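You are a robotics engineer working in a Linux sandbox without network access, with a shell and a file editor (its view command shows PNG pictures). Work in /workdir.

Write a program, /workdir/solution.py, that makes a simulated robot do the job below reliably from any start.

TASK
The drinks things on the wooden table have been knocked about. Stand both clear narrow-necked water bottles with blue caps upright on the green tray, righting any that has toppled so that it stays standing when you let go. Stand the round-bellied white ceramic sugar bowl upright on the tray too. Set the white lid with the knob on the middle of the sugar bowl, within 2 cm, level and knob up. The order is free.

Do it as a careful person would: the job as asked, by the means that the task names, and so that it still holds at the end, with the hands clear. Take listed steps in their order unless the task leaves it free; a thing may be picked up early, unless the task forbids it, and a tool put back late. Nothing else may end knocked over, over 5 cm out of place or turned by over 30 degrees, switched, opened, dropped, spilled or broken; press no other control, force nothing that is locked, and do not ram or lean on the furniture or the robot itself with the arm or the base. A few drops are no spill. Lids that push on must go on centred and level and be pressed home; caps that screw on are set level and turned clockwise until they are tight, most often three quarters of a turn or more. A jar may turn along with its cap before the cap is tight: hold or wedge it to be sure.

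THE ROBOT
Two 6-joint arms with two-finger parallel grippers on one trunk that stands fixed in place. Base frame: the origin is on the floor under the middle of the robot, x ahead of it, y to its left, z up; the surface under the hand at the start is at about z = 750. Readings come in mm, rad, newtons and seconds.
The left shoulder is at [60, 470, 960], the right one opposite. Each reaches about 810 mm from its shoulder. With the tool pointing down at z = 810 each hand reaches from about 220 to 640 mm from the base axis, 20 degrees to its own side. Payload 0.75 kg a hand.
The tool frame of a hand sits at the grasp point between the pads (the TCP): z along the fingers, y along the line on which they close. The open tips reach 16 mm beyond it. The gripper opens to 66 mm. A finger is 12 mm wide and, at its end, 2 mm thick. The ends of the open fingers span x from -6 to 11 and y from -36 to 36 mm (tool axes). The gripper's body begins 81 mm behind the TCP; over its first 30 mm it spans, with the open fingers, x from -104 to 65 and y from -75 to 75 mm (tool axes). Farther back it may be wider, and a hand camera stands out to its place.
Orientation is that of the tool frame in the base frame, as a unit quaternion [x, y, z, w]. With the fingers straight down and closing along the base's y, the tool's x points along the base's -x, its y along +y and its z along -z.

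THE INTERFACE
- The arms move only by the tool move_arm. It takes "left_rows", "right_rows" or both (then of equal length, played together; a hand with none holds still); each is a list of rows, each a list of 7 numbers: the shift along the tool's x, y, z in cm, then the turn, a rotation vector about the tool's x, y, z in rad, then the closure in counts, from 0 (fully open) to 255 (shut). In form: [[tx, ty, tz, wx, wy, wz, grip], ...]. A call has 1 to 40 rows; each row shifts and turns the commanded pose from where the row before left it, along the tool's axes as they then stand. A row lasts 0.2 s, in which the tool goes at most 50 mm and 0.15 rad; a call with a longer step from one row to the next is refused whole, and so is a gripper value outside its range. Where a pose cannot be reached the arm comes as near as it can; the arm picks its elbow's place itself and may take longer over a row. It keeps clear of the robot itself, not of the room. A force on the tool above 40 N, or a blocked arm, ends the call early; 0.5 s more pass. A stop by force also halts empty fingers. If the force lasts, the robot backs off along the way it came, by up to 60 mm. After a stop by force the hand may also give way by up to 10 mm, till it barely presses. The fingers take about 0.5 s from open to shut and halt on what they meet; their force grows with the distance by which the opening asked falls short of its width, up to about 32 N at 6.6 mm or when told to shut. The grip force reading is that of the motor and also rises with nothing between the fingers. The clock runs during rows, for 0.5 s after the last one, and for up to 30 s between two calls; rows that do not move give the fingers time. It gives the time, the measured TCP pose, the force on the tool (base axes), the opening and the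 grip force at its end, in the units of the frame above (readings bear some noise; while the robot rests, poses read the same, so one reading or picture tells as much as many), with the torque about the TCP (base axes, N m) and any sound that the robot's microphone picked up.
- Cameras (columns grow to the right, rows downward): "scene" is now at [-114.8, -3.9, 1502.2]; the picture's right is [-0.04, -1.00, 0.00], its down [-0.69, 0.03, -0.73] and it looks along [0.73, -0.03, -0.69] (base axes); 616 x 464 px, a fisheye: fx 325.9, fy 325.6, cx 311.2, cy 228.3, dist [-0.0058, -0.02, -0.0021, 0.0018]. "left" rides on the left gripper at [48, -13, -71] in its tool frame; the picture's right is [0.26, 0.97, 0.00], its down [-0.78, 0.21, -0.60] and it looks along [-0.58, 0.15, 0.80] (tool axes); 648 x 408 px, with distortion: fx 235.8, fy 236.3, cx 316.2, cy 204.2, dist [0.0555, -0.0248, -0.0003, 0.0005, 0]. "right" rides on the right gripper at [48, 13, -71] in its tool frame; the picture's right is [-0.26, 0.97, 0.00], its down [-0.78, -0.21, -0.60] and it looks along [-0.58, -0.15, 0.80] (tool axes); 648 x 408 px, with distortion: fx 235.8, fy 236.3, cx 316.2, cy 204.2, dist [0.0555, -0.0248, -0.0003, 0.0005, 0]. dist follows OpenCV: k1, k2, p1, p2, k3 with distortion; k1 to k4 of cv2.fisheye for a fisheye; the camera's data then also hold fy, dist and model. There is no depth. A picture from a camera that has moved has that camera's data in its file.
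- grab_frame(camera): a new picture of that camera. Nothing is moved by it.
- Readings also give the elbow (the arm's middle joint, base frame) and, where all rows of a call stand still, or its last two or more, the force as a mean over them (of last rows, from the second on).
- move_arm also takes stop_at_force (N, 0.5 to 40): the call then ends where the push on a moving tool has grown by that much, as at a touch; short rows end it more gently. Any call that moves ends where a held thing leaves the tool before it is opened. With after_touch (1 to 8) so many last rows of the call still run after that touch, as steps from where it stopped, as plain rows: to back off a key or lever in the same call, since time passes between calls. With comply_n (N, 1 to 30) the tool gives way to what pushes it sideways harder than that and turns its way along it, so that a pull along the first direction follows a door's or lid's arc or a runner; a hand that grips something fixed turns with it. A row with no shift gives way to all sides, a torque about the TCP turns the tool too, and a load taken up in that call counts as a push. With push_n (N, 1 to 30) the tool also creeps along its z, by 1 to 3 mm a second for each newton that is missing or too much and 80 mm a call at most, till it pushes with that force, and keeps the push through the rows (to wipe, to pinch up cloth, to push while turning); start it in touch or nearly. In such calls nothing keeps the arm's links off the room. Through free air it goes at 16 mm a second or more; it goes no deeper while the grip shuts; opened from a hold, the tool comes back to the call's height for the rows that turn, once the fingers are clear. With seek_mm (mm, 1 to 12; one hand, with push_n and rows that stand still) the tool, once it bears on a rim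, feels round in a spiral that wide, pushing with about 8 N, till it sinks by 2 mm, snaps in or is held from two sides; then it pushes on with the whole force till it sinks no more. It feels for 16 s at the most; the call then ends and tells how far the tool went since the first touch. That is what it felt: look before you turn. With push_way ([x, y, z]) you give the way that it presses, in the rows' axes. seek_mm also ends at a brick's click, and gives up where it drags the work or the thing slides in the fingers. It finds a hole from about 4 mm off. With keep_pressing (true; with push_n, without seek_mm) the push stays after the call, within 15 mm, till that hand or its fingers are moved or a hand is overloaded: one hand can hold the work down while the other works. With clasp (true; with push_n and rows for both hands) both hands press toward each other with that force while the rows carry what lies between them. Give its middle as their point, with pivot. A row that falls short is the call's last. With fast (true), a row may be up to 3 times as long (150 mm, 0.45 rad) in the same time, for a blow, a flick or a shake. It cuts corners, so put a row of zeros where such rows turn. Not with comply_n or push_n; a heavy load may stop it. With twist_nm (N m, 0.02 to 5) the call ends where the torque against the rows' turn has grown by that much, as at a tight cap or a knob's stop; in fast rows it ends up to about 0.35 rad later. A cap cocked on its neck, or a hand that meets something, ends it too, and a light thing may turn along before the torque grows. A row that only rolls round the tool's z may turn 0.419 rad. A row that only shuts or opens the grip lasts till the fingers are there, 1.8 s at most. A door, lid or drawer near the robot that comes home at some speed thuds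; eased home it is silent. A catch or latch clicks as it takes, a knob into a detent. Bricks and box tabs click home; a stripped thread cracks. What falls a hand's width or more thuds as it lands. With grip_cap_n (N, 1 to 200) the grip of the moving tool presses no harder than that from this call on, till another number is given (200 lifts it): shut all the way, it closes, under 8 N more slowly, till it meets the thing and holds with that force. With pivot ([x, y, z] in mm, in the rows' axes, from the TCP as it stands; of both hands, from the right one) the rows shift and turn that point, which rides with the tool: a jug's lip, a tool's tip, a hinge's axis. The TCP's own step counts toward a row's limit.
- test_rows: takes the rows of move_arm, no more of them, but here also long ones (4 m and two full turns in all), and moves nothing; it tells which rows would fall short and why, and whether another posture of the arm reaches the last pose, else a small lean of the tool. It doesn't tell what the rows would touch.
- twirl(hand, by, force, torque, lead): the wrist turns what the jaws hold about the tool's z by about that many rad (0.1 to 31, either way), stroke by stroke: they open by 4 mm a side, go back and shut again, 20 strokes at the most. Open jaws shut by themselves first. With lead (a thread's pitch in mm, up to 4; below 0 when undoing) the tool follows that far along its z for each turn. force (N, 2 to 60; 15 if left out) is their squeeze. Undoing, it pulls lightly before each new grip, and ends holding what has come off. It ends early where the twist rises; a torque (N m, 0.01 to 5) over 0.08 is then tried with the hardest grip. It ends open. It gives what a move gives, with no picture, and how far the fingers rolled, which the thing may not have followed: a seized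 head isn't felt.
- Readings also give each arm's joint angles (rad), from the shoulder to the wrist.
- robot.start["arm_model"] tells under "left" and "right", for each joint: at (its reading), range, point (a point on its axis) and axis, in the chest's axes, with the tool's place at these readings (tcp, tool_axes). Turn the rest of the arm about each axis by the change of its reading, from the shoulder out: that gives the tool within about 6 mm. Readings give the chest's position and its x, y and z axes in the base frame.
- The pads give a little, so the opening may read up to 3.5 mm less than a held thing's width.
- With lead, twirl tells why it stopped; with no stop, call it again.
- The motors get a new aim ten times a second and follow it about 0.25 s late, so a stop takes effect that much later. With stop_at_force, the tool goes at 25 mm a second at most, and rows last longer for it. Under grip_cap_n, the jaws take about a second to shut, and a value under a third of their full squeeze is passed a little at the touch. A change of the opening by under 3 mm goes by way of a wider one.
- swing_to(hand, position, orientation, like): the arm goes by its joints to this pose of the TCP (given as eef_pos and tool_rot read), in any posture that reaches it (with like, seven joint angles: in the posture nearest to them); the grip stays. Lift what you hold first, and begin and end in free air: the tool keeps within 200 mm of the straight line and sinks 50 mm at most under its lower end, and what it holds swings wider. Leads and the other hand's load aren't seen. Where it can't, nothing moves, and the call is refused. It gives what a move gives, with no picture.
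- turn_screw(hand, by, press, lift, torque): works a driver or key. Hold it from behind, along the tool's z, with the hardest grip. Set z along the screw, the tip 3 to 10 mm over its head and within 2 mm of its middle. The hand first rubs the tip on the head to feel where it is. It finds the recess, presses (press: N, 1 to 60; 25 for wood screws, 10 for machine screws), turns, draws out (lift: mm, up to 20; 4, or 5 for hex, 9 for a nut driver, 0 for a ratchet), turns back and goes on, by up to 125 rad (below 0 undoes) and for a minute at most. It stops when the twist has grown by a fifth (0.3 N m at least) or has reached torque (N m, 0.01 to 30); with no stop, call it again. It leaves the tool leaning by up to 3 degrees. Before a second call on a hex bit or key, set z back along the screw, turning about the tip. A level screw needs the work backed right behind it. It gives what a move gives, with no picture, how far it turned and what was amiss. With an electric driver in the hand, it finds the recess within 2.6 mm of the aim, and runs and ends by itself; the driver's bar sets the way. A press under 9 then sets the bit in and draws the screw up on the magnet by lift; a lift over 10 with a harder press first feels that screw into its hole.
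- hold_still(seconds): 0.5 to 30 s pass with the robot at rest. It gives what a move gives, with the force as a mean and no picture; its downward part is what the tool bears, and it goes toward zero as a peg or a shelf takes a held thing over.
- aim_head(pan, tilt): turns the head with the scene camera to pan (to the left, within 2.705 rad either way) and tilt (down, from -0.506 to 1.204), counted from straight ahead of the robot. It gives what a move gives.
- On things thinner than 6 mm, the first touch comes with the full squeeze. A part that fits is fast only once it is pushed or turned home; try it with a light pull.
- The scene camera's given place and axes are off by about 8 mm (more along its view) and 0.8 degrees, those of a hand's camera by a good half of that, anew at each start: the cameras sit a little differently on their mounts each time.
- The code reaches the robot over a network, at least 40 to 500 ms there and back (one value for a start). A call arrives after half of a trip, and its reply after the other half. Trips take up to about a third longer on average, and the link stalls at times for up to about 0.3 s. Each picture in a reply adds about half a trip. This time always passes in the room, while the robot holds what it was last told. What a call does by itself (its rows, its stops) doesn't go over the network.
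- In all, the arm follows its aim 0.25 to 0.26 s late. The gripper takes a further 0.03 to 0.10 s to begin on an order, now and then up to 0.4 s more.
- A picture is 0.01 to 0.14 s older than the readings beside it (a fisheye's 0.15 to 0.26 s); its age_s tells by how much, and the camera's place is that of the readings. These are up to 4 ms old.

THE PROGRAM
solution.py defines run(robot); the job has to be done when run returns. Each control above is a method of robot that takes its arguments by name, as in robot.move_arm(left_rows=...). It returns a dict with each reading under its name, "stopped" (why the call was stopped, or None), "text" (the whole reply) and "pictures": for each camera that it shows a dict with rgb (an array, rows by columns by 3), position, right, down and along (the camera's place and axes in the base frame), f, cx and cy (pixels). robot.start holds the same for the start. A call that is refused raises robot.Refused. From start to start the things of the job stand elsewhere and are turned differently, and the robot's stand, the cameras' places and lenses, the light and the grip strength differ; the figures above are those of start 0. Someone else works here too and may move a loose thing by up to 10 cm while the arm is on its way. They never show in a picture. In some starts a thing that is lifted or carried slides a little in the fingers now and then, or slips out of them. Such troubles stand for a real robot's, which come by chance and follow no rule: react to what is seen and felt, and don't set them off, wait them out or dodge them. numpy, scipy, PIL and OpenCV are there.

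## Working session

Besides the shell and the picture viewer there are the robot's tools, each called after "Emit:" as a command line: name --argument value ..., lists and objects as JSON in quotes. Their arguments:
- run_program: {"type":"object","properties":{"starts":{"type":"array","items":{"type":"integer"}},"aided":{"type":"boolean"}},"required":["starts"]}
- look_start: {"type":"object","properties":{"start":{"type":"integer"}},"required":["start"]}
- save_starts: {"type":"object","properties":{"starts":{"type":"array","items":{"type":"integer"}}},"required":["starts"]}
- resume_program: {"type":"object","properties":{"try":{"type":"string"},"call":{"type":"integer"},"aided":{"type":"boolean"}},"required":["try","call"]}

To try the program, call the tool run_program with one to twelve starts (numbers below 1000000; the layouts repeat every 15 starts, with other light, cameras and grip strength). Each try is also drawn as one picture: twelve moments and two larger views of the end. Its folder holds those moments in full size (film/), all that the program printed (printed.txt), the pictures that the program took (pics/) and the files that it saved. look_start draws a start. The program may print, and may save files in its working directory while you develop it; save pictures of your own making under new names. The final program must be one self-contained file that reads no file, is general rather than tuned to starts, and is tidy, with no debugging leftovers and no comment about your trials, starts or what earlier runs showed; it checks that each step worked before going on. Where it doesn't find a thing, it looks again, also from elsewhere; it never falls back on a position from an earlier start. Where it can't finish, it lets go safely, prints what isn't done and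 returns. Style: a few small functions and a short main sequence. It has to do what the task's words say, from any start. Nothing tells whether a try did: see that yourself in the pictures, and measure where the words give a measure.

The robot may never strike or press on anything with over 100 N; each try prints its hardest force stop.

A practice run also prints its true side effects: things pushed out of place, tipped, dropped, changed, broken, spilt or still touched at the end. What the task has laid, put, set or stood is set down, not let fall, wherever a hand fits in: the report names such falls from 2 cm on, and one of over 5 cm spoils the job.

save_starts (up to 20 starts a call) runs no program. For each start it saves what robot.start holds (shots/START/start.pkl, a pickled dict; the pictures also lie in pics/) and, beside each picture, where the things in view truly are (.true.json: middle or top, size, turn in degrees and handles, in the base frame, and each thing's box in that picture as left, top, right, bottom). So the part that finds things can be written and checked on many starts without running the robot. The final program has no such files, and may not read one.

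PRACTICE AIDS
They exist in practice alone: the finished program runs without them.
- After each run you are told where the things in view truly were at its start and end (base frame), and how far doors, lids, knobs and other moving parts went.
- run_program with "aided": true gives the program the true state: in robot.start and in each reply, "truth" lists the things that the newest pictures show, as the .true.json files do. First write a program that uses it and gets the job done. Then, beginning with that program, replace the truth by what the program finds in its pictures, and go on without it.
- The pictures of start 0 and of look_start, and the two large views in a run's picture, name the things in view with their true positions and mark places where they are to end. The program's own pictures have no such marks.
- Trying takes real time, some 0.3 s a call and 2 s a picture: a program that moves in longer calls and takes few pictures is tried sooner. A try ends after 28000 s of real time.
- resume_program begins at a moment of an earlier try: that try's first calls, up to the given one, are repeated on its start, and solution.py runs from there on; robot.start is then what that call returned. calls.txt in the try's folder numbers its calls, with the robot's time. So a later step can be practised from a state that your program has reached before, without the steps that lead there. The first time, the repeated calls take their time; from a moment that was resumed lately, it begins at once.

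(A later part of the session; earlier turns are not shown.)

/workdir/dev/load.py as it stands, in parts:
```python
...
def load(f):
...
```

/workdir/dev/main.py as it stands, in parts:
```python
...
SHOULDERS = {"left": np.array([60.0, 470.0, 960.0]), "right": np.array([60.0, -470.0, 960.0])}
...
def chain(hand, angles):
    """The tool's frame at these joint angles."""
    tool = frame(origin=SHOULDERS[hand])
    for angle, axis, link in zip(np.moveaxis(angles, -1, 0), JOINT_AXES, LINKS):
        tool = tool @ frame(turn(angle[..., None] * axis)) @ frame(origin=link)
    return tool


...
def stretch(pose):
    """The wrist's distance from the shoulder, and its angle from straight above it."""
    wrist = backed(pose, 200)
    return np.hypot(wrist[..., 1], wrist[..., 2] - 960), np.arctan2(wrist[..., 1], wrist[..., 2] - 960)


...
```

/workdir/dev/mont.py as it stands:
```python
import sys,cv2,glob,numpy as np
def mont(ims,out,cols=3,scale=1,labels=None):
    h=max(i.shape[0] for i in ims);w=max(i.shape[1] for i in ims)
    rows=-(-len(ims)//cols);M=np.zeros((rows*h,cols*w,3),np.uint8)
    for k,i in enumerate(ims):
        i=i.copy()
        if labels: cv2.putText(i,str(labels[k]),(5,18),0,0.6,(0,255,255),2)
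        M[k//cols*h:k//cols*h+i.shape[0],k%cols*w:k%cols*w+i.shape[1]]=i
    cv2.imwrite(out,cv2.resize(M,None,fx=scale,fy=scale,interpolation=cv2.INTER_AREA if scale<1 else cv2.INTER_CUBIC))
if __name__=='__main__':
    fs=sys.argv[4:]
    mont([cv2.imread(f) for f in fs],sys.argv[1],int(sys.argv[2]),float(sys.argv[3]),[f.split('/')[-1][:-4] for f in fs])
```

```bash
cd /workdir; cat src/c_vision.py src/f_calibrate.py; ls runs | tail -50; cat dev/t_force.py; cat runs/027_start507/out.txt | head -120
```

```text
# ---------------------------------------------------------------- seeing

class View:
    """A picture with its camera's pose and lens, and the part of it that no finger hides."""

    def __init__(self, picture):
        axes = np.array([picture["right"], picture["down"], picture["along"]]).T
        self.picture, self.pose = picture, frame(Rotation.from_matrix(axes).as_matrix(), picture["position"])
        r, g, b = picture["rgb"].astype(np.float32).transpose(2, 0, 1)
        self.layers = {
            "white": np.minimum(r, b),
            "blue": b - 1.4 * r,
            "green": 150 * (g - np.maximum(r, 0.8 * b)) / (g + r + 10),
            "dark": -60 * np.log(np.maximum(r, b) + 30),
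            "label": b,
            "wood": (r - b) / (r + b + 20),
            "clear": np.pad(np.ones_like(r)[3:-3, 3:-3], 3),
        }

    def project(self, points, pose=None):
        pose = self.pose if pose is None else pose
        q, k, lens = (points - pose[:3, 3]) @ pose[:3, :3], self.picture["dist"], self.picture
        r = np.hypot(q[..., 0], q[..., 1]) + 1e-9
        if lens["model"] == "fisheye":
            t = np.arctan2(r, q[..., 2])
            bent = t * np.polyval([*k[::-1], 1], t * t)
        else:
            t = r / np.maximum(q[..., 2], r / 2.2)
            bent = t * np.polyval([k[4], k[1], k[0], 1], t * t)
        return q[..., :2] * (bent / r)[..., None] * [lens["f"], lens["fy"]] + [lens["cx"], lens["cy"]]

    def read(self, layer, pixels):
        mode = "constant" if layer == "clear" else "nearest"
        return ndimage.map_coordinates(self.layers[layer], [pixels[..., 1], pixels[..., 0]], order=1, mode=mode)

    def covered(self, points):
        """The pixels that a convex body covers."""
        return hull_mask(self.layers["clear"].shape, self.project(points)[..., ::-1])

    def hide(self, points):
        self.layers["clear"][ndimage.binary_dilation(self.covered(points), iterations=3)] = 0


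@dataclass
class Trace:
    """Points on a model's outline, and the edges in a picture that belong to them."""
    view: View
    points: np.ndarray
    pixels: np.ndarray
    normals: np.ndarray
    visible: float

    def misfit(self, pose, camera=None):
        return ((self.view.project(apply(pose, self.points), camera) - self.pixels) * self.normals).sum(1)


def outline(view, shape, pose, count=64):
    """Points of a convex shape's outline, running clockwise in the picture, and their tangents."""
    q = apply(np.linalg.inv(view.pose) @ pose, shape)
    flat = q[:, :2] / np.maximum(q[:, 2:], 20)
    hull = cv2.convexHull(flat.astype(np.float32) * 1000, returnPoints=False)[:, 0]
    hull = np.r_[hull, hull[0]]
    way = np.r_[0, np.cumsum(np.linalg.norm(np.diff(flat[hull], axis=0), axis=1) + 1e-9)]
    place = np.interp((np.arange(count) + 0.5) / count * way[-1], way, np.arange(len(hull)))
    start = shape[hull[place.astype(int)]]
    sides = shape[hull[place.astype(int) + 1]] - start
    return start + place[:, None] % 1 * sides, unit(sides)


def trace(view, layer, pose, points, tangents, reach):
    """Look across an outline, this many pixels either way, for the steepest fall of a layer."""
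    pixels = view.project(apply(pose, points))
    along = unit(view.project(apply(pose, points + 0.1 * tangents)) - pixels)
    normals = np.c_[along[:, 1], -along[:, 0]]
    steps = np.arange(-reach - 1, reach + 1.1, 0.25)
    values = view.read(layer, pixels[:, None] + steps[:, None] * normals[:, None])
    fall = -4 * ndimage.gaussian_filter1d(values, 3, order=1)[:, 3:-3]
    steepest = fall.argmax(1)
    edges = pixels + steps[3 + steepest, None] * normals
    clear = (view.read("clear", pixels) > 0.99) & (view.read("clear", edges) > 0.99)
    good = clear & (fall.max(1) > 3.5) & (steepest > 0) & (steepest < fall.shape[1] - 1)
    return Trace(view, points[good], edges[good], normals[good], clear.sum())


def trace_thing(view, thing, reach=2.5):
    return trace(view, COLOURS[thing.kind], thing.pose, *outline(view, SHAPES[thing.kind], thing.pose), reach)


def fit(view, thing, spread, doubt=6.0):
    """Move a thing by up to about `doubt` till its outline lies on the picture's edges.

    `spread` tells how freely it may shift and turn along the base axes. Its score becomes the
    share of its visible outline that has an edge."""
    pixel = np.linalg.norm(thing.at - view.pose[:3, 3]) / view.picture["f"]
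    six, spread = np.zeros(6), np.maximum(spread, 1e-4)
    for reach in np.geomspace(max(doubt / pixel, 2.5), 2, 4):
        found = trace_thing(view, shifted(thing, six), reach)
        six = solve(lambda x: found.misfit(shifted(thing, x).pose), spread, six, reach / 5, rounds=2)
    thing = shifted(thing, six)
    close = np.exp(-(found.misfit(thing.pose) / np.hypot(0.7, 1.1 / pixel)) ** 2)
    return replace(thing, score=close.sum() / max(found.visible, np.clip(32 * pixel, 10, 32)))


def outline_contrast(view, kind, places):
    """How much the outline of a round thing would stand out at each of these places."""
    ray = unit(places - view.pose[:3, 3])[..., None, :]
    across = unit(np.cross(ray, UP))
    a = np.arange(16)[:, None] * np.pi / 8
    outward = np.cos(a) * across + np.sin(a) * np.cross(ray, across)
    profile = np.array(PROFILES[kind])
    extent = np.stack([np.hypot(outward[..., 0], outward[..., 1]), outward[..., 2]], -1) @ profile.T
    circle = profile[extent.argmax(-1)]
    edge = places[..., None, :] + circle[..., :1] * unit(outward * [1, 1, 0]) + circle[..., 1:] * UP
    inner, outer = view.project(edge - 5 * outward), view.project(edge + 5 * outward)
    clear = view.read("clear", inner) * view.read("clear", outer)
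    contrast = view.read(COLOURS[kind], inner) - view.read(COLOURS[kind], outer)
    return (np.tanh(contrast / 60) * clear).sum(-1) / np.maximum(clear.sum(-1), 11)


def likely_places(view, kind, places, count):
    """Of a 5 mm grid of places, those where a round thing stands out most."""
    score = np.array([outline_contrast(view, kind, row) for row in places])
    peaks = (score == ndimage.maximum_filter(score, 5)) & (score > 0.25)
    return places[peaks][np.argsort(-score[peaks])[:count]]


def label_contrast(view, cap, axes):
    """How much a label stands out, for a bottle with its cap here and each of these axes."""
    ray = unit(cap - axes * np.mean(LABEL) - view.pose[:3, 3])
    across = unit(np.cross(axes, ray))
    facing = np.cross(axes, across)

    def brightness(downs, sides):
        down, side = grid(downs, sides).reshape(-1, 2).T[:, :, None, None]
        bulge = np.sqrt(np.maximum(BOTTLE_RADIUS ** 2 - side ** 2, 0))
        return view.read("label", view.project(cap - down * axes + side * across + bulge * facing)).mean(0)

    band, width = np.linspace(LABEL[0] + 5, LABEL[1] - 5, 5), np.linspace(-26, 26, 7)
    around = brightness([LABEL[0] - 12, LABEL[1] + 12], width) + brightness(band, [-40, 40])
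    return brightness(band, width) - around / 2


# ---------------------------------------------------------------- calibration

VIEWPOINTS = {
    "left": [(-0.69, 298, 1050, 0, 0), (-1.0, 405, 1040, 0.1, 0), (-0.66, 342, 1090, 1.15, 2.9)],
    "right": [(0.85, 305, 1090, 0, 0), (1.09, 474, 1050, 0.1, 0), (0.76, 304, 1090, 1.15, -2.9)],
}


def likely_shift(view, points, tangents):
    """The camera's shift, along its own axes, at which a dark outline stands out most."""
    shifts = grid(np.arange(-15, 16, 1.5), np.arange(-15, 16, 1.5), np.arange(-26, 27, 2)).reshape(-1, 3)
    seen = points - (shifts @ view.pose[:3, :3].T)[:, None]
    pixels = view.project(seen)
    outward = 4 * unit(view.project(seen + tangents) - pixels)[..., ::-1] * [1, -1]
    contrast = view.read("dark", pixels - outward) - view.read("dark", pixels + outward)
    return shifts[np.tanh(contrast / 15).mean(1).argmax()]


def find_mount(views, given):
    """The hand camera's true frame on the tool, from the edges of the open fingers."""
    edges = np.vstack([FINGER_EDGES[:, ::-1], FINGER_EDGES * [1, -1, 1]])
    share = np.linspace(0.1, 0.9, 8)[:, None, None]
    points = (edges[:, 0] + share * (edges[:, 1] - edges[:, 0])).reshape(-1, 3)
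    tangents = np.tile(unit(edges[:, 1] - edges[:, 0]), (len(share), 1))
    view = View(views[0].picture)
    view.pose, view.layers["dark"] = given, np.min([other.layers["dark"] for other in views], 0)
    six = np.r_[likely_shift(view, points, tangents), 0, 0, 0]
    for reach in (8, 5, 3, 3):
        view.pose = given @ nudge(six)
        found = trace(view, "dark", np.eye(4), points, tangents, reach)
        six = solve(lambda x: found.misfit(np.eye(4), given @ nudge(x)), np.repeat([5, 0.008], 3), six, reach / 8)
    return given @ nudge(six)


def adjust(overview, things, shots):
    """The scene camera's error and each arm's joint offsets that make all pictures agree.

    Each shot is an arm, its joint angles and its view; its joints have some play of their own."""
    spreads = [np.repeat([10, 0.014], 3), *[np.radians([1.5, 1.5, 1.5, 3, 3, 3])] * 2, *[PLAY] * len(shots),
               *[[20, 20, 0.001, 1e-4, 1e-4, 0.04]] * len(things)]

    def unpack(x):
        camera, left, right, *rest = x.reshape(-1, 6)
        offsets = {"left": left, "right": right}
        cameras = [chain(arm.hand, angles + offsets[arm.hand] + play) @ arm.mount
                   for (arm, angles, _), play in zip(shots, rest)]
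        return [given @ nudge(camera)] + cameras, [shifted(thing, six) for thing, six in zip(things, rest[len(shots):])]

    def misfit(x):
        cameras, placed = unpack(x)
        return np.concatenate([found.misfit(thing.pose, camera)
                               for camera, row in zip(cameras, traces) for thing, found in zip(placed, row)])

    views, given, x = [overview] + [view for _, _, view in shots], overview.pose, np.zeros(6 * len(spreads))
    for reach in (40, 30, 20, 12, 8, 5, 3, 2.5):
        cameras, placed = unpack(x)
        for view, camera in zip(views, cameras):
            view.pose = camera
        traces = [[trace_thing(view, thing, min(reach, 4) if view is overview else reach) for thing in placed]
                  for view in views]
        x = solve(misfit, np.ravel(spreads), x, reach / 6, rounds=1)
    print("calib", np.degrees(x.reshape(-1, 6)[1:3]).round(1).tolist(), [int(100 * np.mean(np.concatenate([abs(f.misfit(t.pose)) < 1 for t, f in zip(placed, row)]))) for row in traces])  #DBG
    return x.reshape(-1, 6)[:3]


class Head:
    """The scene camera, with the error of its mount taken out."""

    def __init__(self, robot):
        self.robot, self.error = robot, np.zeros(6)
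        self.wood = None  # where the hands saw bare wood; the head may see glare there

    def look(self):
        self.robot.aim_head(pan=0.0, tilt=0.95)
        view = View(self.robot.grab_frame(camera="scene")["pictures"]["scene"])
        view.pose = view.pose @ nudge(self.error)
        return view


def calibrate(head, arms):
    """Look at the things with the head and with both hands, and make the three cameras agree."""
    for arm in arms:
        arm.travel(PARKED)
    overview, shots = head.look(), []
    things = [thing for thing in (find_tray(overview), *find_china(overview), *find_bottles(overview)) if thing]
    if not things:
        raise Trouble("none of the things is in sight")
    for arm in arms:
        views = []
        for pose in VIEWPOINTS[arm.hand]:
            arm.travel(np.array(pose))
            views.append((arm.angles, arm.snap()))
        given = np.linalg.inv(chain(arm.hand, arm.angles)) @ views[-1][1].pose
        arm.mount = find_mount([view for _, view in views], given)
        shots += [(arm, angles, arm.place_view(view, angles)) for angles, view in views]
        arm.travel(PARKED)
    head.error, arms[0].offsets, arms[1].offsets = adjust(overview, things, shots)
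    head.wood = np.any([bare_wood(view) for _, _, view in shots], 0)


020_start205
020_start206
020_start207
020_start208
020_start209
020_start216
021_start206
022_start300
022_start301
022_start302
022_start303
022_start304
022_start305
022_start307
022_start326
023_start304
023_start305
024_start205
024_start305
024_start400
024_start401
024_start402
024_start403
024_start404
024_start405
025_start406
025_start407
025_start408
025_start409
025_start410
025_start411
025_start412
025_start413
025_start414
025_start419
026_start500
026_start501
026_start502
026_start503
026_start504
026_start505
026_start506
026_start507
026_start508
026_start509
026_start510
026_start511
027_start507
028_start507
029_start507
import re,glob,numpy as np
rows=[]
for f in sorted(glob.glob('/workdir/runs/02[3-9]*/out.txt')+glob.glob('/workdir/runs/01[78]*/out.txt')):
    cur=None
    for l in open(f):
        if l.startswith('move'): cur=l.split(); best=None; rows.append([f.split('/')[3],cur[1],cur[2],float(cur[4]),0,0,0,' '.join(cur[8:])])
        m=re.search(r'F \[(.*?)\] D (\S+)',l)
        if m:
            F=np.linalg.norm(np.array(m[1].split(),float)); 
            if F>rows[-1][4]: rows[-1][4:6]=[round(F),float(m[2])]
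            rows[-1][6]=max(rows[-1][6],float(m[2]))
rows.sort(key=lambda r:-r[4])
for r in rows[:32]: print(*r)
print(len(rows))
print()
for p in (0.8,1.05,1.3,1.55):
    R=[r for r in rows if r[1]=='bottle' and r[2]=='left' and r[3]==p and r[4]]
    print(p,len(R),sorted((int(np.hypot(float(r[7][1:].split()[0])-60,float(r[7][1:].split()[1])-470)),r[4]) for r in R)[-14:])
calib [[0.3, -0.3, 0.5, -2.1, 2.1, -1.2], [0.1, -0.3, 0.7, 1.1, 1.6, -4.1]] [98, 100, 99, 100, 94, 96, 93]
  missing ['a bottle']
  missing ['a bottle']
  missing ['a bottle']
survey tray[649, 204, 750]0.73 bowl[264, 413, 750]0.92 lid[341, 96, 750]0.86 bottle[295, -133, 959]0.94 bottle[344, -151, 782]0.45
move bowl left pitch 0.35 side -1 to [610. 330. 754.]
  see bowl [-1.   0.7 -0.4] 0.93 [-0.3  0.  57. ] err [-0.4 -0.3 -1.1]
  see bowl [0.4 0.7 0.5] 0.91 [-0.8  0.2 57. ] err [-0.5  0.3 -0.6]
  see bowl [0.7 3.5 0.6] 0.85 [-1.3 -0.3 57. ] err [-0.2 -1.3 -0.1]
  gripped 4.6 err [-1.1 -1.5 -1.1]
  path: lift 22.0 unreachable 0 n 36
    carry 4.5 [0.  0.9 0.3] F [ 1. -2. -9.] D 176.0 sag 0
    carry 4.5 [ 0.2 -0.2 -1.3] F [-12.   3.   1.] D 207.0 sag 0
    carry 4.5 [-0.1 -0.1 -0.4] F [-12.   3.   3.] D 236.0 sag 0
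    carry 4.5 [-0.2 -0.6 -0.7] F [-13.   3.  -2.] D 264.0 sag 0
    carry 4.5 [-1.6  0.5  0.4] F [-14.   2.   0.] D 293.0 sag 0
    carry 4.5 [ 0.1 -0.  -0.9] F [-14.   3.   0.] D 322.0 sag 0
    carry 4.5 [ 1.5 -1.4 -2.1] F [-14.   6.   1.] D 355.0 sag 0
    carry 4.5 [-1.2 -0.9 -0.4] F [-16.   5.  -1.] D 392.0 sag 0
    carry 4.5 [ 0.9  1.6 -0.7] F [-15.   6.  -1.] D 426.0 sag 0
    carry 4.5 [ 2.2 -1.7 -0.9] F [-18.   4.  -2.] D 455.0 sag 0
    carry 4.5 [-0.7 -0.4 -0.6] F [-20.   7.  -2.] D 483.0 sag 0
    carry 4.5 [-1.2  0.  -1.3] F [-21.   5.  -1.] D 512.0 sag 0
    carry 4.6 [ 0.8 -1.1 -1.6] F [-24.   8.  -0.] D 532.0 sag 0
  tray [0.3 0.4 0. ] 0.71 0.7025671815650568
    down [-0.7 -0.2 -0.5  2.3  6.4 10.6] [ 0.3  1.1 10.6]
    released [-1.3 -2.6 -1.8]
  missing ['a bottle']
  missing ['a bottle']
  missing ['a bottle']
survey tray[649, 204, 750]0.73 bowl[616, 332, 750]1.09 lid[341, 96, 750]0.86 bottle[295, -133, 959]0.95 bottle[343, -152, 782]0.48
move lid left pitch 0.49 side 0 to [616. 332. 808.]
  see lid [-2.1  1.9 -0.7] 0.98 [-0.   0.3 57. ] err [ 1.3 -0.2  0.3]
  see lid [ 0.9 -0.1  0.4] 0.93 [-0.1  0.3 57. ] err [ 0.8  0.1 -0.2]
  see lid [0.8 0.3 0.1] 0.88 [-0.1  0.1 57. ] err [ 0.4 -0.9 -1.3]
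  gripped 18.3 err [1.  1.8 2.1]
  path: lift 22.0 unreachable 0 n 28
    carry 18.3 [1.4 1.2 0.9] F [  1.  -0. -12.] D 374.0 sag 0
    carry 18.3 [-2.3  2.5  2.5] F [ 10. -13.  -7.] D 348.0 sag 0
    carry 18.3 [-0.8  1.   1.1] F [  6.  -9. -10.] D 338.0 sag 0
    carry 18.3 [-0.6  0.2  2. ] F [-10.   7.   1.] D 339.0 sag 0
    carry 18.3 [0.6 4.1 2.9] F [ -2.   2. -12.] D 346.0 sag 0
    carry 18.3 [-1.4 -1.2 -1. ] F [-13.   6.   2.] D 362.0 sag 0
    carry 18.3 [ 0.8 -0.8 -1.7] F [-15.   7.   2.] D 387.0 sag 0
    carry 18.3 [ 1.3 -0.7 -1.1] F [-15.   7.   2.] D 414.0 sag 0
    carry 18.3 [-1.3 -0.3 -0.7] F [-16.   8.   1.] D 440.0 sag 0
    carry 18.3 [ 0.4 -1.2 -2.5] F [-18.   7.   2.] D 470.0 sag 0
  lid in hand [-1.2  0.5 -0.8] [-0.7  0.8 57. ] 0.86 bowl [611.4 329.7 754.6] 0.82
    down [ 1.7  1.1  1.1  5.4  8.7 12.1] [-0.2  3.6 12.1]
    over seat 0.6
    released [-0.9 -0.6 -0.7]
  see lid [-1.4 -5.1  5.5] 0.95 [ 0.5  0.2 57. ] err [-1.   1.7  3.8]
  missing ['a bottle']
  missing ['a bottle']
  missing ['a bottle']
survey tray[649, 204, 750]0.75 bowl[620, 332, 750]1.01 lid[620, 332, 808]inf bottle[295, -133, 959]0.94 bottle[343, -151, 782]0.37
move bottle right pitch 0.8 side 0 to [290. 150. 750.]
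  see bottle [-1.5  1.7 -0.6] 0.97 [ 0.   0.6 57. ] err [-0.6  0.5 -0.3]
  see bottle [-0.1 -0.5 -0.4] 0.97 [ 0.2  1.1 57. ] err [ 0.2 -0.  -1. ]
  see bottle [ 0.3 -0.1  0.4] 0.96 [-0.1  0.8 57. ] err [-0.6 -1.2  0.2]
  gripped 29.7 err [0.  0.7 0.1]
  path: lift 0.0 unreachable 0 n 33
    carry 29.6 [-1.1 -1.7 -3.8] F [ 8. 13. -8.] D 309.0 sag 0
    carry 29.7 [-0.8  0.9  3.4] F [10. 15. -9.] D 294.0 sag 0
    carry 29.7 [ 0.   0.9 -4.2] F [ -6. -14.  -6.] D 307.0 sag 0
    carry 29.7 [ 0.2 -0.4 -0.1] F [ -7. -13.  -8.] D 330.0 sag 0
    carry 29.8 [ 0.3 -0.5 -1. ] F [ -5. -16.  -9.] D 354.0 sag 0
    carry 29.8 [ 1.7 -0.3 -0.8] F [ -7. -15.  -8.] D 379.0 sag 0
    carry 29.8 [-1.6 -0.4 -1.4] F [ -6. -17.  -8.] D 405.0 sag 0
    carry 29.8 [-0.2  0.3 -0.4] F [ -6. -17.  -7.] D 430.0 sag 0
    carry 29.8 [-1.1 -0.7 -0.7] F [ -7. -20.  -8.] D 457.0 sag 0
    carry 29.8 [ 0.6 -0.3 -2. ] F [ -5. -14.  -4.] D 485.0 sag 0
    carry 29.8 [ 2.4 -0.7 -2.5] F [ -9. -24.  -8.] D 517.0 sag 0
    carry 29.8 [-0.5 -2.4 -2.3] F [-10. -25.  -7.] D 541.0 sag 0
  tray [-1.9 -4.3  0. ] 0.64 0.6422633745540273
    down [-4.  -5.  -1.   2.8  6.4] [-0.6  0.7  6.4]
    released [ 1.5  0.1 -0.3]
survey tray[649, 204, 750]0.75 bowl[620, 332, 750]1.01 lid[620, 332, 808]inf bottle[296, 142, 960]0.94 bottle[347, -154, 782]0.70
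move bottle left pitch 0.8 side 0 to [580. 200. 754.]
  see bottle [-1.3  1.3 -2.3] 0.94 [ 0.7 -1.  57. ] err [ 0.7 -0.3 -1.1]
  see bottle [ 0.4 -0.3  0.9] 0.98 [ 0.6 -1.2 57. ] err [-0.5  0.3  0.3]
  see bottle [1.4 0.7 0.6] 0.98 [-0.2 -0.2 57. ] err [0.1 0.1 1.1]
  gripped 30.0 err [ 0.4  0.1 -0.7]
  path: lift 22.0 unreachable 0 n 29
    carry 29.9 [ 1.3 -1.  -0.8] F [  3.  -0. -12.] D 305.0 sag 0
    carry 29.9 [-1.7  1.2 -0.6] F [-9. 13. -8.] D 315.0 sag 0
    carry 30.2 [-0.6 -0.2 -1.1] F [-12.   9.  -9.] D 318.0 sag 0
    carry 30.2 [ 0.5 -0.7 -3.4] F [-14.   9.  -8.] D 326.0 sag 0
    carry 30.1 [-1.1  1.7  1. ] F [-13.  10.  -9.] D 354.0 sag 0
    carry 30.1 [ 0.7 -1.8 -1.2] F [-14.   8. -10.] D 378.0 sag 0
    carry 30.1 [1.6 1.7 1.6] F [-16.   9.  -9.] D 400.0 sag 0
    carry 30.1 [-0.4  0.  -2.2] F [-17.   9.  -9.] D 423.0 sag 0
    carry 30.1 [-0.4 -1.  -0.6] F [-18.  10.  -9.] D 447.0 sag 0
    carry 30.0 [ 0.5  0.1 -0.6] F [-18.   9.  -8.] D 462.0 sag 0
    carry 30.0 [-1.  -1.1 -2.3] F [-18.  10.  -6.] D 475.0 sag 0
  tray [ 0.3 -0.1  0. ] 0.70 0.6872136661636259
    down [ 1.4  0.9  0.4  2.5  7.2 11.3] [-1.8  2.5 11.3]
    released [0.9 1.1 1.1]
survey tray[649, 204, 750]0.72 bowl[620, 332, 750]1.00 lid[620, 332, 808]inf bottle[585, 194, 959]0.90 bottle[347, -154, 782]0.71
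move bottle right pitch 0.25 side 0 to [310. 100. 750.]
  see bottle [-1.9  5.2  0.9] 0.97 [  2.9 -56.9   1.4] err [-0.  -0.1 -0.1]
  see bottle [-0.6  2.1  2.6] 0.82 [  3.4 -56.9  -0.2] err [ 0.5 -0.8 -0.6]
  see bottle [-0.6  0.2 -1.7] 0.88 [  3.3 -56.9   0.1] err [ 1.2 -0.3  0.2]
  gripped 29.9 err [-0.5  2.1  1.1]
    carry 29.9 [-0.6  0.2  0.1] F [ -1.   1. -14.] D 379.0 sag 0
    carry 29.9 [-0.3  1.3  1.2] F [-10.  -9.   8.] D 388.0 sag 0
    carry 29.9 [ 0.3 -3.8 -3.1] F [-11.  -8.   4.] D 403.0 sag 0
    carry 29.9 [-2.4 -0.6 -2.3] F [-12.  -9.   4.] D 423.0 sag 0
    carry 29.9 [-3.  -1.7 -1. ] F [-13. -11.   3.] D 443.0 sag 0
    carry 30.0 [-0.6 -1.1 -1. ] F [-12. -14.   1.] D 461.0 sag 0
    carry 29.9 [-0.7  0.3 -2.4] F [-10. -10.   0.] D 474.0 sag 0
    carry 29.9 [ 2.   0.3 -5. ] F [ 2.  4. -9.] D 477.0 sag 0
    carry 30.0 [-2.5 -2.1 -6.4] F [14. 19. -9.] D 470.0 sag 0
    carry 30.0 [ 2.3  0.3 -5.6] F [ 11.  21. -12.] D 452.0 sag 0
    carry 30.0 [-0.7 -0.7  4.8] F [  9.  19. -11.] D 426.0 sag 0
  pivot -5 79.0 57.0
  tray [-1.5 -4.7  0. ] 0.64 0.6232372333560494
    down [-3.5 -4.4 -2.2  0.2  5.6] [1.6 0.3 5.6]
    released [ 0.9 -0.5 -0.8]
survey tray[649, 204, 750]0.67 bowl[620, 332, 750]0.99 lid[620, 332, 808]inf bottle[313, 112, 960]0.95 bottle[586, 194, 959]0.89
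```

```bash
cd /workdir; cat runs/026_start507/printed.txt | head -40; ls runs/026_start507 runs/028_start507 runs/029_start507; tail -30 runs/027_start507/out.txt; cat dev/t_507.py; cd dev; python t_force.py
```

```text
Trying again: the right arm stopped short: stopped in row 1 (right hand): the force on the tool passed its limit at 40 N (the readings are from after the stop); the commanded pose is now the measured one
Trying again: the right arm stopped short: stopped in row 4 (right hand): the force on the tool passed its limit at 40 N (the readings are from after the stop); the commanded pose is now the measured one
Not done: the bottle at [574. 117. 782.] is not in its place
runs/026_start507:
calls.txt
film
film.png
pics
printed.txt
solution.py

runs/028_start507:
calls.txt
film
film.png
printed.txt
solution.py

runs/029_start507:
calls.txt
film
film.png
printed.txt
solution.py
  see bottle [ 0.9 -0.4  0.7] 0.74 [-2.5  2.4 56.9] err [-1.  -0.7 -0.4]
  gripped 28.2 err [-0.1  1.3 -1. ]
  path: lift 22.0 unreachable 0 n 65
    carry 28.1 [ 0.1 -3.2 -3.5] F [  7. -14.  -9.] D 275.0 sag 0
    carry 28.1 [-0.7  0.7  0.8] F [ 10. -12.  -8.] D 253.0 sag 0
    carry 28.1 [-0.7 -0.8  3.2] F [  9. -14. -10.] D 231.0 sag 0
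    carry 28.1 [-0.1 -0.   0.2] F [ 11. -11. -11.] D 211.0 sag 0
    carry 28.1 [0.8 1.4 0.5] F [ 11. -11.  -8.] D 204.0 sag 0
    carry 28.1 [-0.3 -0.5  1.5] F [ 12.  -8. -11.] D 203.0 sag 0
    carry 28.1 [ 0.3 -1.8 -2. ] F [-2. -2.  4.] D 202.0 sag 0
    carry 28.1 [-1.   0.6  0.5] F [ 7. -3. -6.] D 201.0 sag 0
    carry 28.1 [ 0.2 -0.7 -1.9] F [10. -6. -9.] D 200.0 sag 0
    carry 28.1 [ 1.8 -1.9 -4.5] F [-13.   5.   1.] D 211.0 sag 0
    carry 28.1 [-2.   1.2  3. ] F [-14.   1.  -2.] D 232.0 sag 0
    carry 27.9 [0.2 1.4 0. ] F [-16.  -0.  -5.] D 262.0 sag 0
    carry 27.9 [ 1.1 -0.8 -0.6] F [-15.  -1.  -5.] D 291.0 sag 0
    carry 27.9 [ 0.4  0.4 -0.5] F [-16.  -2.  -5.] D 319.0 sag 0
    carry 27.9 [ 0.4 -1.1 -3. ] F [-17.   0.  -5.] D 348.0 sag 0
    carry 27.9 [-0.6 -0.1 -0.9] F [-18.   1.  -5.] D 376.0 sag 0
    carry 27.9 [-0.8 -0.5 -1.9] F [-20.   1.  -4.] D 406.0 sag 0
    carry 27.9 [ 1.2  1.5 -0.2] F [-21.   3.  -5.] D 435.0 sag 0
    carry 28.6 [ 2.5 -0.8 -1.3] F [-21.   2.  -5.] D 465.0 sag 0
    carry 28.6 [ 1.   0.8 -1.7] F [-23.   5.  -5.] D 496.0 sag 0
    carry 28.6 [-0.2 -0.7 -1.1] F [-25.   5.  -4.] D 511.0 sag 0
    carry 28.6 [-0.6  0.7 -0.5] F [-26.   4.  -5.] D 517.0 sag 0
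    carry 28.6 [ 0.3 -0.7  1.2] F [-26.   5.  -5.] D 528.0 sag 0
  tray [0.2 0.2 0. ] 0.69 0.6920785159441518
    down [ 1.3  0.9  1.8  3.9  8.2 11.7] [ 0.3  0.6 11.7]
    released [1.5 0.2 1. ]
survey tray[649, 204, 750]0.67 bowl[620, 332, 750]0.97 lid[620, 332, 808]inf bottle[585, 194, 959]0.89 bottle[740, 303, 959]0.73
from load import *
import json,os
from PIL import Image
log,view=logview('027_start507');rb=Fake();rb.start=log[0];A=[Arm(rb,h) for h in SHOULDERS]
v0=view(7); err=np.linalg.inv(View(v0.picture).pose)@v0.pose
wood=np.any([bare_wood(view(k)) for k in range(1,7)],0)
f=sorted(glob.glob('/workdir/runs/026_start507/pics/*_scene.png'),key=lambda f:int(os.path.basename(f).split('_')[0]))[-1]
p=json.load(open(f[:-3]+'json')); p['rgb']=np.array(Image.open(f).convert('RGB')); v=View(p); v.pose=v.pose@err
sc=Scene(v,wood); sc.perch()
print([(t.kind,t.at.round().tolist(),(t.axis*100).round().tolist()) for t in sc.things])
m=next_move(sc,A,{k:[] for k in PINCHES}); print(m and (m[0].kind,m[2].arm.hand,m[2].pitch,m[3]))
t=[b for b in sc.bottles if not b.upright][0]; H=sc.heights(t,55)
for a in A:
    for g in righting_grasps(a,t):
        pose=g.pose(t); way=np.array([backed(pose,d) for d in np.linspace(0,90,4)])
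        print(a.hand,g.pitch,pose,reachable(way),stretch(way)[0],depth(a.hand,way,PINCHES['bottle'].hand,H))
im=draw(v,[sc.tray]+sc.things,3)[150:750,450:1250]; cv2.imwrite('/workdir/v/a.png',im)
017_start122 bottle left 0.8 36 562.0 562.0 [710. 290. 754.]
018_start3 bottle left 0.8 35 561.0 561.0 [690. 230. 754.]
024_start402 bottle left 0.8 35 571.0 571.0 [700. 250. 754.]
024_start404 bottle left 0.8 34 558.0 558.0 [710. 280. 754.]
025_start407 bottle left 0.8 34 556.0 556.0 [710. 300. 754.]
025_start419 bottle left 0.8 34 557.0 557.0 [710. 280. 754.]
017_start123 bottle left 0.8 33 560.0 560.0 [690. 230. 754.]
025_start408 bottle left 0.8 33 561.0 561.0 [690. 230. 754.]
024_start401 bottle right 0.25 32 521.0 532.0 [310. 160. 750.]
025_start408 bottle left 0.8 32 554.0 554.0 [600. 70. 754.]
018_start4 bottle left 0.8 31 522.0 528.0 [580. 390. 754.]
023_start304 bottle right 0.8 31 557.0 557.0 [280. 170. 750.]
024_start403 bottle right 0.8 31 556.0 556.0 [280. 170. 750.]
025_start409 bottle right 0.8 31 556.0 556.0 [280. 170. 750.]
025_start411 bottle left 0.8 31 555.0 555.0 [670. 190. 754.]
025_start411 bottle left 0.8 31 537.0 537.0 [570. 60. 754.]
025_start413 bottle right 0.8 31 554.0 554.0 [300. 160. 750.]
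017_start124 bottle right 0.8 30 552.0 552.0 [270. 170. 750.]
018_start0 bottle right 0.8 30 549.0 549.0 [310. 150. 750.]
018_start2 bottle left 0.8 30 560.0 560.0 [710. 290. 754.]
023_start305 bottle right 0.8 30 552.0 552.0 [270. 170. 750.]
017_start121 bottle right 0.8 29 535.0 535.0 [300. 140. 750.]
018_start1 bottle right 0.8 29 544.0 544.0 [300. 150. 750.]
024_start401 bottle left 0.8 29 548.0 548.0 [640. 140. 754.]
025_start414 bottle left 0.8 29 543.0 543.0 [650. 170. 754.]
017_start120 bottle right 0.8 28 544.0 544.0 [300. 150. 750.]
023_start304 bottle left 0.8 28 495.0 503.0 [630. 320. 754.]
024_start305 bottle left 0.8 28 514.0 519.0 [670. 300. 754.]
025_start406 bottle right 0.8 28 535.0 535.0 [300. 140. 750.]
025_start407 bottle right 0.8 28 509.0 509.0 [300. 110. 750.]
025_start410 bottle right 0.5 28 507.0 516.0 [290. 150. 750.]
025_start413 bottle left 0.8 28 560.0 560.0 [640. 120. 754.]
240

0.8 58 [(666, 27), (667, 29), (671, 31), (671, 34), (672, 32), (674, 30), (674, 33), (674, 33), (674, 35), (674, 36), (676, 35), (677, 28), (677, 34), (677, 34)]
1.05 0 []
1.3 12 [(684, 25), (694, 23), (694, 24), (694, 26), (696, 25), (702, 24), (703, 23), (708, 27), (710, 18), (711, 26), (711, 26), (720, 27)]
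1.55 0 []
```

```bash
cd /workdir; cat runs/028_start507/printed.txt | head -60; echo ------; cat runs/029_start507/printed.txt | head -60; grep -n -i "stop" runs/026_start507/calls.txt | head -30; head -5 runs/026_start507/calls.txt | cut -c1-300
```

```text
start 741.0 [293.4, 190.8, 979.9] [11.5, 30.7, -16.3] [-0.39, 0.07, -0.03] [1.229, 0.705, 0.0, 1.368, -0.028, -0.377, 0.098] 29.8 
clock: 741.0
left_eef_pos: [303.0, 478.1, 1138.7]
left_tool_rot: [0.008, 0.991, 0.014, 0.13]
left_wrist_force: [1.8, -1.0, 3.1]
left_torque: [-0.02, 0.29, 0.05]
left_opening: 65.7
left_grasp_force: 0.1
left_joint angles: [-0.016, -0.52, 0.0, 1.815, -0.021, 1.583, -0.035]
left_elbow: [-39.5, 468.8, 1250.7]
right_eef_pos: [293.4, 190.8, 979.9]
right_tool_rot: [-0.413, 0.627, 0.404, 0.524]
right_wris
still 742.5 [293.2, 190.6, 980.4] [10.7, 29.6, -15.6] [-0.4, 0.09, -0.01] [1.229, 0.703, 0.0, 1.37, -0.028, -0.377, 0.098] 30.0 
0.4 743.7 [293.1, 190.4, 980.0] [9.9, 24.6, -19.2] [0.39, -0.18, -0.02] [1.229, 0.703, 0.0, 1.37, -0.026, -0.374, 0.096] 30.0 
0.4 744.7 [293.1, 190.0, 978.9] [8.3, 21.3, -21.3] [0.41, -0.15, -0.04] [1.229, 0.702, 0.0, 1.372, -0.024, -0.365, 0.096] 30.0 
0.4 745.6 [290.8, 190.6, 977.5] [7.3, 19.1, -23.1] [0.32, -0.18, 0.02] [1.232, 0.702, 0.0, 1.37, -0.017, -0.353, 0.089] 30.0 
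-0.4 746.6 [290.8, 190.8, 978.4] [6.2, 15.7, -19.6] [-0.21, 0.12, -0.03] [1.232, 0.7, 0.0, 1.37, -0.017, -0.353, 0.089] 29.8 
-0.4 747.6 [290.7, 190.9, 980.6] [7.1, 19.7, -17.6] [-0.55, 0.12, 0.0] [1.232, 0.7, 0.0, 1.368, -0.019, -0.36, 0.091] 29.8 
-0.4 748.6 [290.6, 191.2, 982.7] [6.7, 18.0, -14.2] [-0.51, 0.27, -0.05] [1.234, 0.698, 0.0, 1.368, -0.019, -0.368, 0.091] 29.8 
-0.4 749.6 [290.5, 191.4, 987.2] [7.4, 20.4, -12.6] [-0.52, 0.15, 0.01] [1.234, 0.695, 0.0, 1.368, -0.021, -0.377, 0.093] 29.8 
-0.4 750.6 [290.7, 191.6, 990.5] [7.9, 17.8, -8.8] [-0.55, 0.15, 0.05] [1.234, 0.693, 0.0, 1.37, -0.021, -0.387, 0.093] 29.4 
-0.4 751.6 [290.6, 191.2, 991.7] [8.7, 21.1, -7.1] [-0.53, 0.16, 0.02] [1.234, 0.693, 0.0, 1.372, -0.016, -0.398, 0.089] 29.4 
------
start 739.8 [294.7, 189.9, 973.8] [-1.1, -3.9, -2.4] [1.229, 0.707, 0.0, 1.367, -0.009, -0.349, 0.077] stopped in row 3 (right hand): the force on the tool passed 
['clock: 739.8', 'stops so far: 1, the hardest at 40 N', 'stopped in row 3 (right hand): the force on the tool passed its limit at 40 N (the readings are from after the stop); the commanded pose is now the measured one']
still 741.3 [294.5, 189.7, 973.4] [-1.1, -3.3, -0.7] [1.229, 0.707, 0.0, 1.368, -0.009, -0.347, 0.077] 
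zero 742.3 [294.5, 189.7, 973.1] [-0.3, -3.8, -2.4] [1.229, 0.709, 0.0, 1.368, -0.009, -0.347, 0.077] 
tiny 743.3 [294.4, 189.7, 972.6] [-0.5, -1.3, -2.8] [1.229, 0.709, 0.0, 1.368, -0.009, -0.347, 0.077] 
still 746.9 [294.4, 189.6, 971.7] [1.6, 3.0, -0.4] [1.229, 0.709, 0.0, 1.37, -0.007, -0.349, 0.073] 
1 5.0 s move_arm
2 13.0 s move_arm
3 21.6 s move_arm
4 27.5 s move_arm
5 28.7 s aim_head
```

```bash
cd /workdir/dev; cat > t_force2.py <<'E'
from load import *
import os
R=[]
for f in sorted(glob.glob('/workdir/runs/02[3-7]*/log.pkl')):
    log,V=pickle.load(open(f,'rb'))
    for r in log[1:]:
        if r['call'][0]!='move_arm': continue
        h='left' if 'left_rows' in r['call'][1] else 'right'
        if r['call'][1][h+'_rows'][-1][6]!=255 or not 26<r[h+'_opening']<33: continue
        m=-1 if h=='left' else 1
        q=np.delete(r[h+'_joint angles'],2)*[m,1,1,m,1,m]
        T=chain(h,q); x,y,z=T[:3,3]-SHOULDERS[h]; pitch=np.pi-q[1]-q[2]-q[4]
        pose=np.array([q[0],np.hypot(x,y),z+960,pitch,0]); D,lean=stretch(pose)
        R.append([h=='left',pose[1],pose[2],pitch,D,np.linalg.norm(r[h+'_wrist_force']),bool(r['stopped'])])
R=np.array(R,float); np.save('force.npy',R); print(R.shape,R[:,6].sum())
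E
python t_force2.py; cat > t_force3.py <<'E'
import numpy as np
R=np.load('force.npy'); R=R[R[:,2]>930]
for lo,hi in ((0.3,0.7),(0.7,0.95),(0.95,1.2),(1.2,1.4),(1.4,1.7)):
    S=R[(R[:,3]>=lo)&(R[:,3]<hi)]
    print('pitch',lo,hi,len(S))
    for r in range(560,740,20):
        T=S[(S[:,1]>=r)&(S[:,1]<r+20)]
        if len(T): print('   reach',r,len(T),'D',T[:,4].mean().round(),'F50 %.0f F90 %.0f max %.0f'%(np.median(T[:,5]),np.percentile(T[:,5],90),T[:,5].max()), 'left',T[:,0].mean().round(1))
E
python t_force3.py
```

```text
(2360, 7) 0.0
pitch 0.3 0.7 0
pitch 0.7 0.95 1527
   reach 560 71 D 461.0 F50 20 F90 23 max 24 left 0.8
   reach 580 102 D 474.0 F50 17 F90 24 max 26 left 0.9
   reach 600 161 D 490.0 F50 8 F90 23 max 28 left 0.6
   reach 620 123 D 512.0 F50 14 F90 26 max 29 left 0.7
   reach 640 122 D 530.0 F50 13 F90 28 max 32 left 0.4
   reach 660 158 D 547.0 F50 8 F90 28 max 35 left 0.6
   reach 680 80 D 556.0 F50 12 F90 29 max 37 left 0.7
pitch 0.95 1.2 148
   reach 580 2 D 423.0 F50 18 F90 19 max 20 left 0.5
   reach 600 15 D 441.0 F50 7 F90 24 max 25 left 0.0
   reach 620 6 D 454.0 F50 21 F90 24 max 25 left 0.0
   reach 640 34 D 498.0 F50 15 F90 25 max 29 left 0.0
   reach 660 55 D 501.0 F50 12 F90 25 max 27 left 0.0
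   reach 680 10 D 514.0 F50 15 F90 26 max 27 left 0.0
   reach 700 4 D 530.0 F50 27 F90 30 max 31 left 0.2
pitch 1.2 1.4 404
   reach 560 7 D 391.0 F50 18 F90 18 max 18 left 0.6
   reach 580 38 D 408.0 F50 13 F90 22 max 25 left 0.1
   reach 600 39 D 423.0 F50 10 F90 23 max 25 left 0.1
   reach 620 9 D 446.0 F50 20 F90 23 max 24 left 0.7
   reach 640 58 D 467.0 F50 8 F90 23 max 27 left 0.1
   reach 660 18 D 490.0 F50 21 F90 25 max 27 left 0.4
   reach 680 66 D 503.0 F50 6 F90 24 max 28 left 0.6
   reach 700 66 D 524.0 F50 6 F90 22 max 27 left 1.0
pitch 1.4 1.7 69
   reach 560 1 D 385.0 F50 23 F90 23 max 23 left 0.0
   reach 580 3 D 401.0 F50 17 F90 19 max 19 left 0.0
   reach 620 21 D 430.0 F50 7 F90 22 max 24 left 0.0
   reach 660 14 D 471.0 F50 14 F90 25 max 28 left 0.0
   reach 680 2 D 488.0 F50 20 F90 23 max 24 left 0.0
   reach 700 16 D 504.0 F50 15 F90 29 max 30 left 0.0
```

View /workdir/runs/026_start507/film.png

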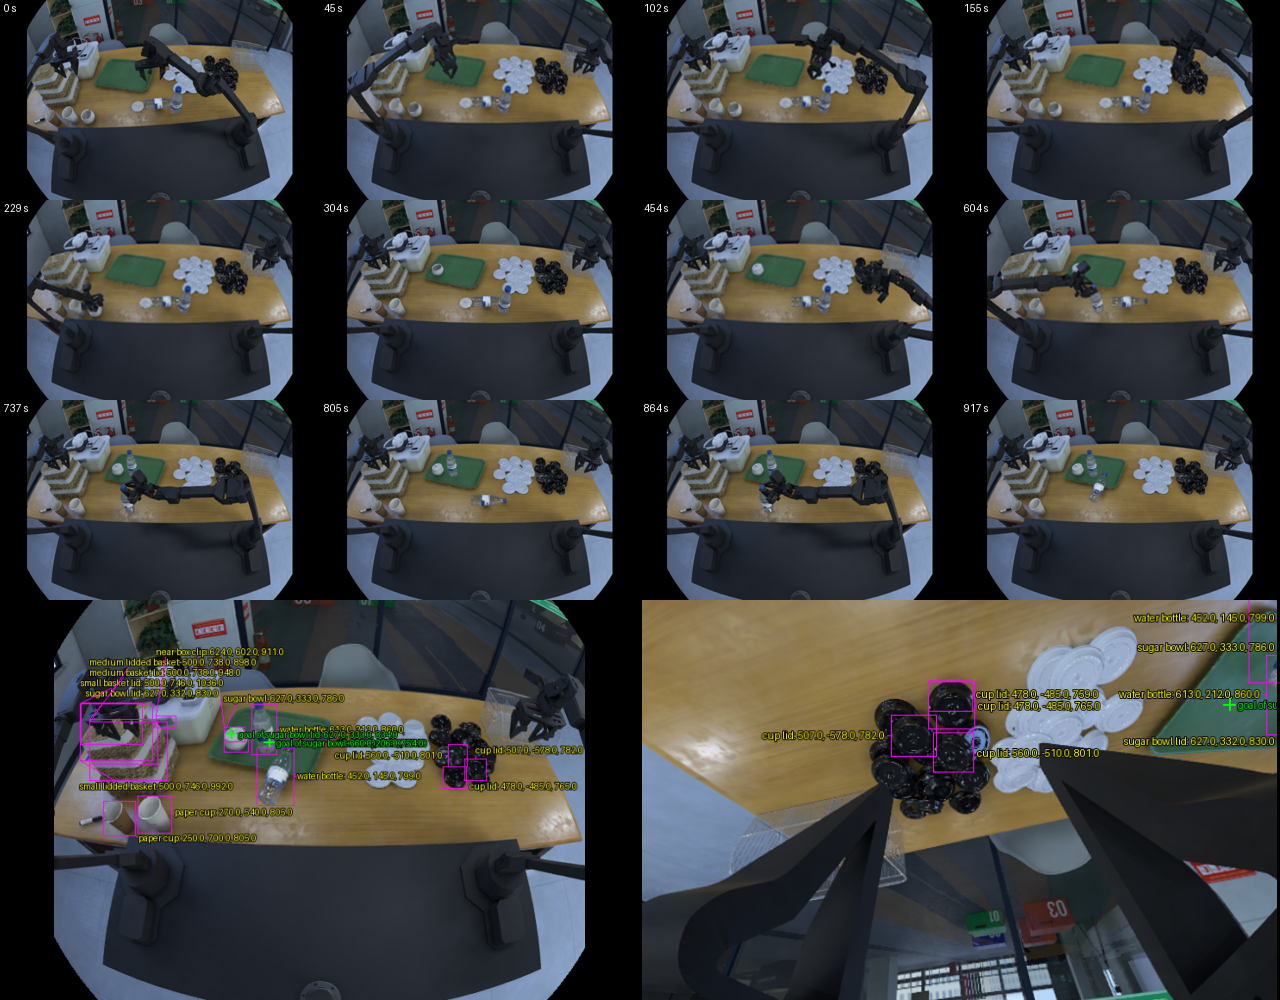

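```bash
cd /workdir; ls runs/026_start507/pics | grep scene.png | tr '\n' ' '; tail -120 runs/026_start507/calls.txt | awk '{printf "%s:%s:%s ", $1,$2,substr($4,1,4)}'
```

```text
000_scene.png 009_scene.png 055_scene.png 123_scene.png 151_scene.png 213_scene.png 273_scene.png 300_scene.png 339_scene.png 366_scene.png 410_scene.png 412_scene.png 444_scene.png 474_scene.png 476_scene.png 503_scene.png 342:696.6:move 343:697.6:move 344:698.6:move 345:699.6:move 346:700.8:move 347:700.9:grab 348:702.9:move 349:704.1:move 350:705.1:move 351:706.0:move 352:707.0:move 353:708.0:move 354:708.1:grab 355:709.2:move 356:710.7:move 357:711.7:move 358:712.7:move 359:714.9:move 360:717.0:move 361:719.0:move 362:721.1:move 363:723.2:move 364:725.2:move 365:727.2:move 366:729.4:move 367:731.8:move 368:734.4:move 369:735.8:move 370:736.9:aim_ 371:737.0:grab 372:738.1:aim_ 373:738.2:grab 374:739.8:move 375:741.0:move 376:742.1:move 377:743.3:move 378:744.4:move 379:745.7:move 380:746.8:move 381:748.0:move 382:749.0:move 383:750.2:move 384:751.3:move 385:751.9:move 386:760.5:move 387:769.1:move 388:770.3:move 389:771.7:move 390:772.7:move 391:773.7:move 392:774.6:move 393:775.6:move 394:776.6:move 395:777.6:move 396:778.4:move 397:780.0:move 398:781.0:move 399:788.0:move 400:796.6:move 401:802.4:move 402:803.4:move 403:804.5:aim_ 404:804.6:grab 405:807.2:move 406:815.8:move 407:821.1:move 408:826.2:move 409:827.4:move 410:828.6:move 411:829.5:move 412:829.6:grab 413:832.1:move 414:832.2:grab 415:834.2:move 416:834.3:grab 417:835.4:move 418:836.9:move 419:837.9:move 420:838.9:move 421:841.1:move 422:843.0:move 423:845.0:move 424:847.1:move 425:849.3:move 426:851.5:move 427:853.5:move 428:855.7:move 429:858.1:move 430:860.7:move 431:861.9:move 432:862.9:aim_ 433:863.0:grab 434:864.2:aim_ 435:864.2:grab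 436:865.3:move 437:866.4:move 438:867.8:move 439:869.2:move 440:870.2:move 441:871.1:move 442:872.5:move 443:873.9:move 444:875.4:move 445:883.7:move 446:885.1:move 447:886.3:move 448:887.3:move 449:888.3:move 450:889.3:move 451:890.4:move 452:891.4:move 453:892.8:move 454:893.8:move 455:897.0:move 456:905.6:move 457:914.2:move 458:915.0:move 459:915.9:move 460:917.0:aim_ 461:917.1:grab 
```

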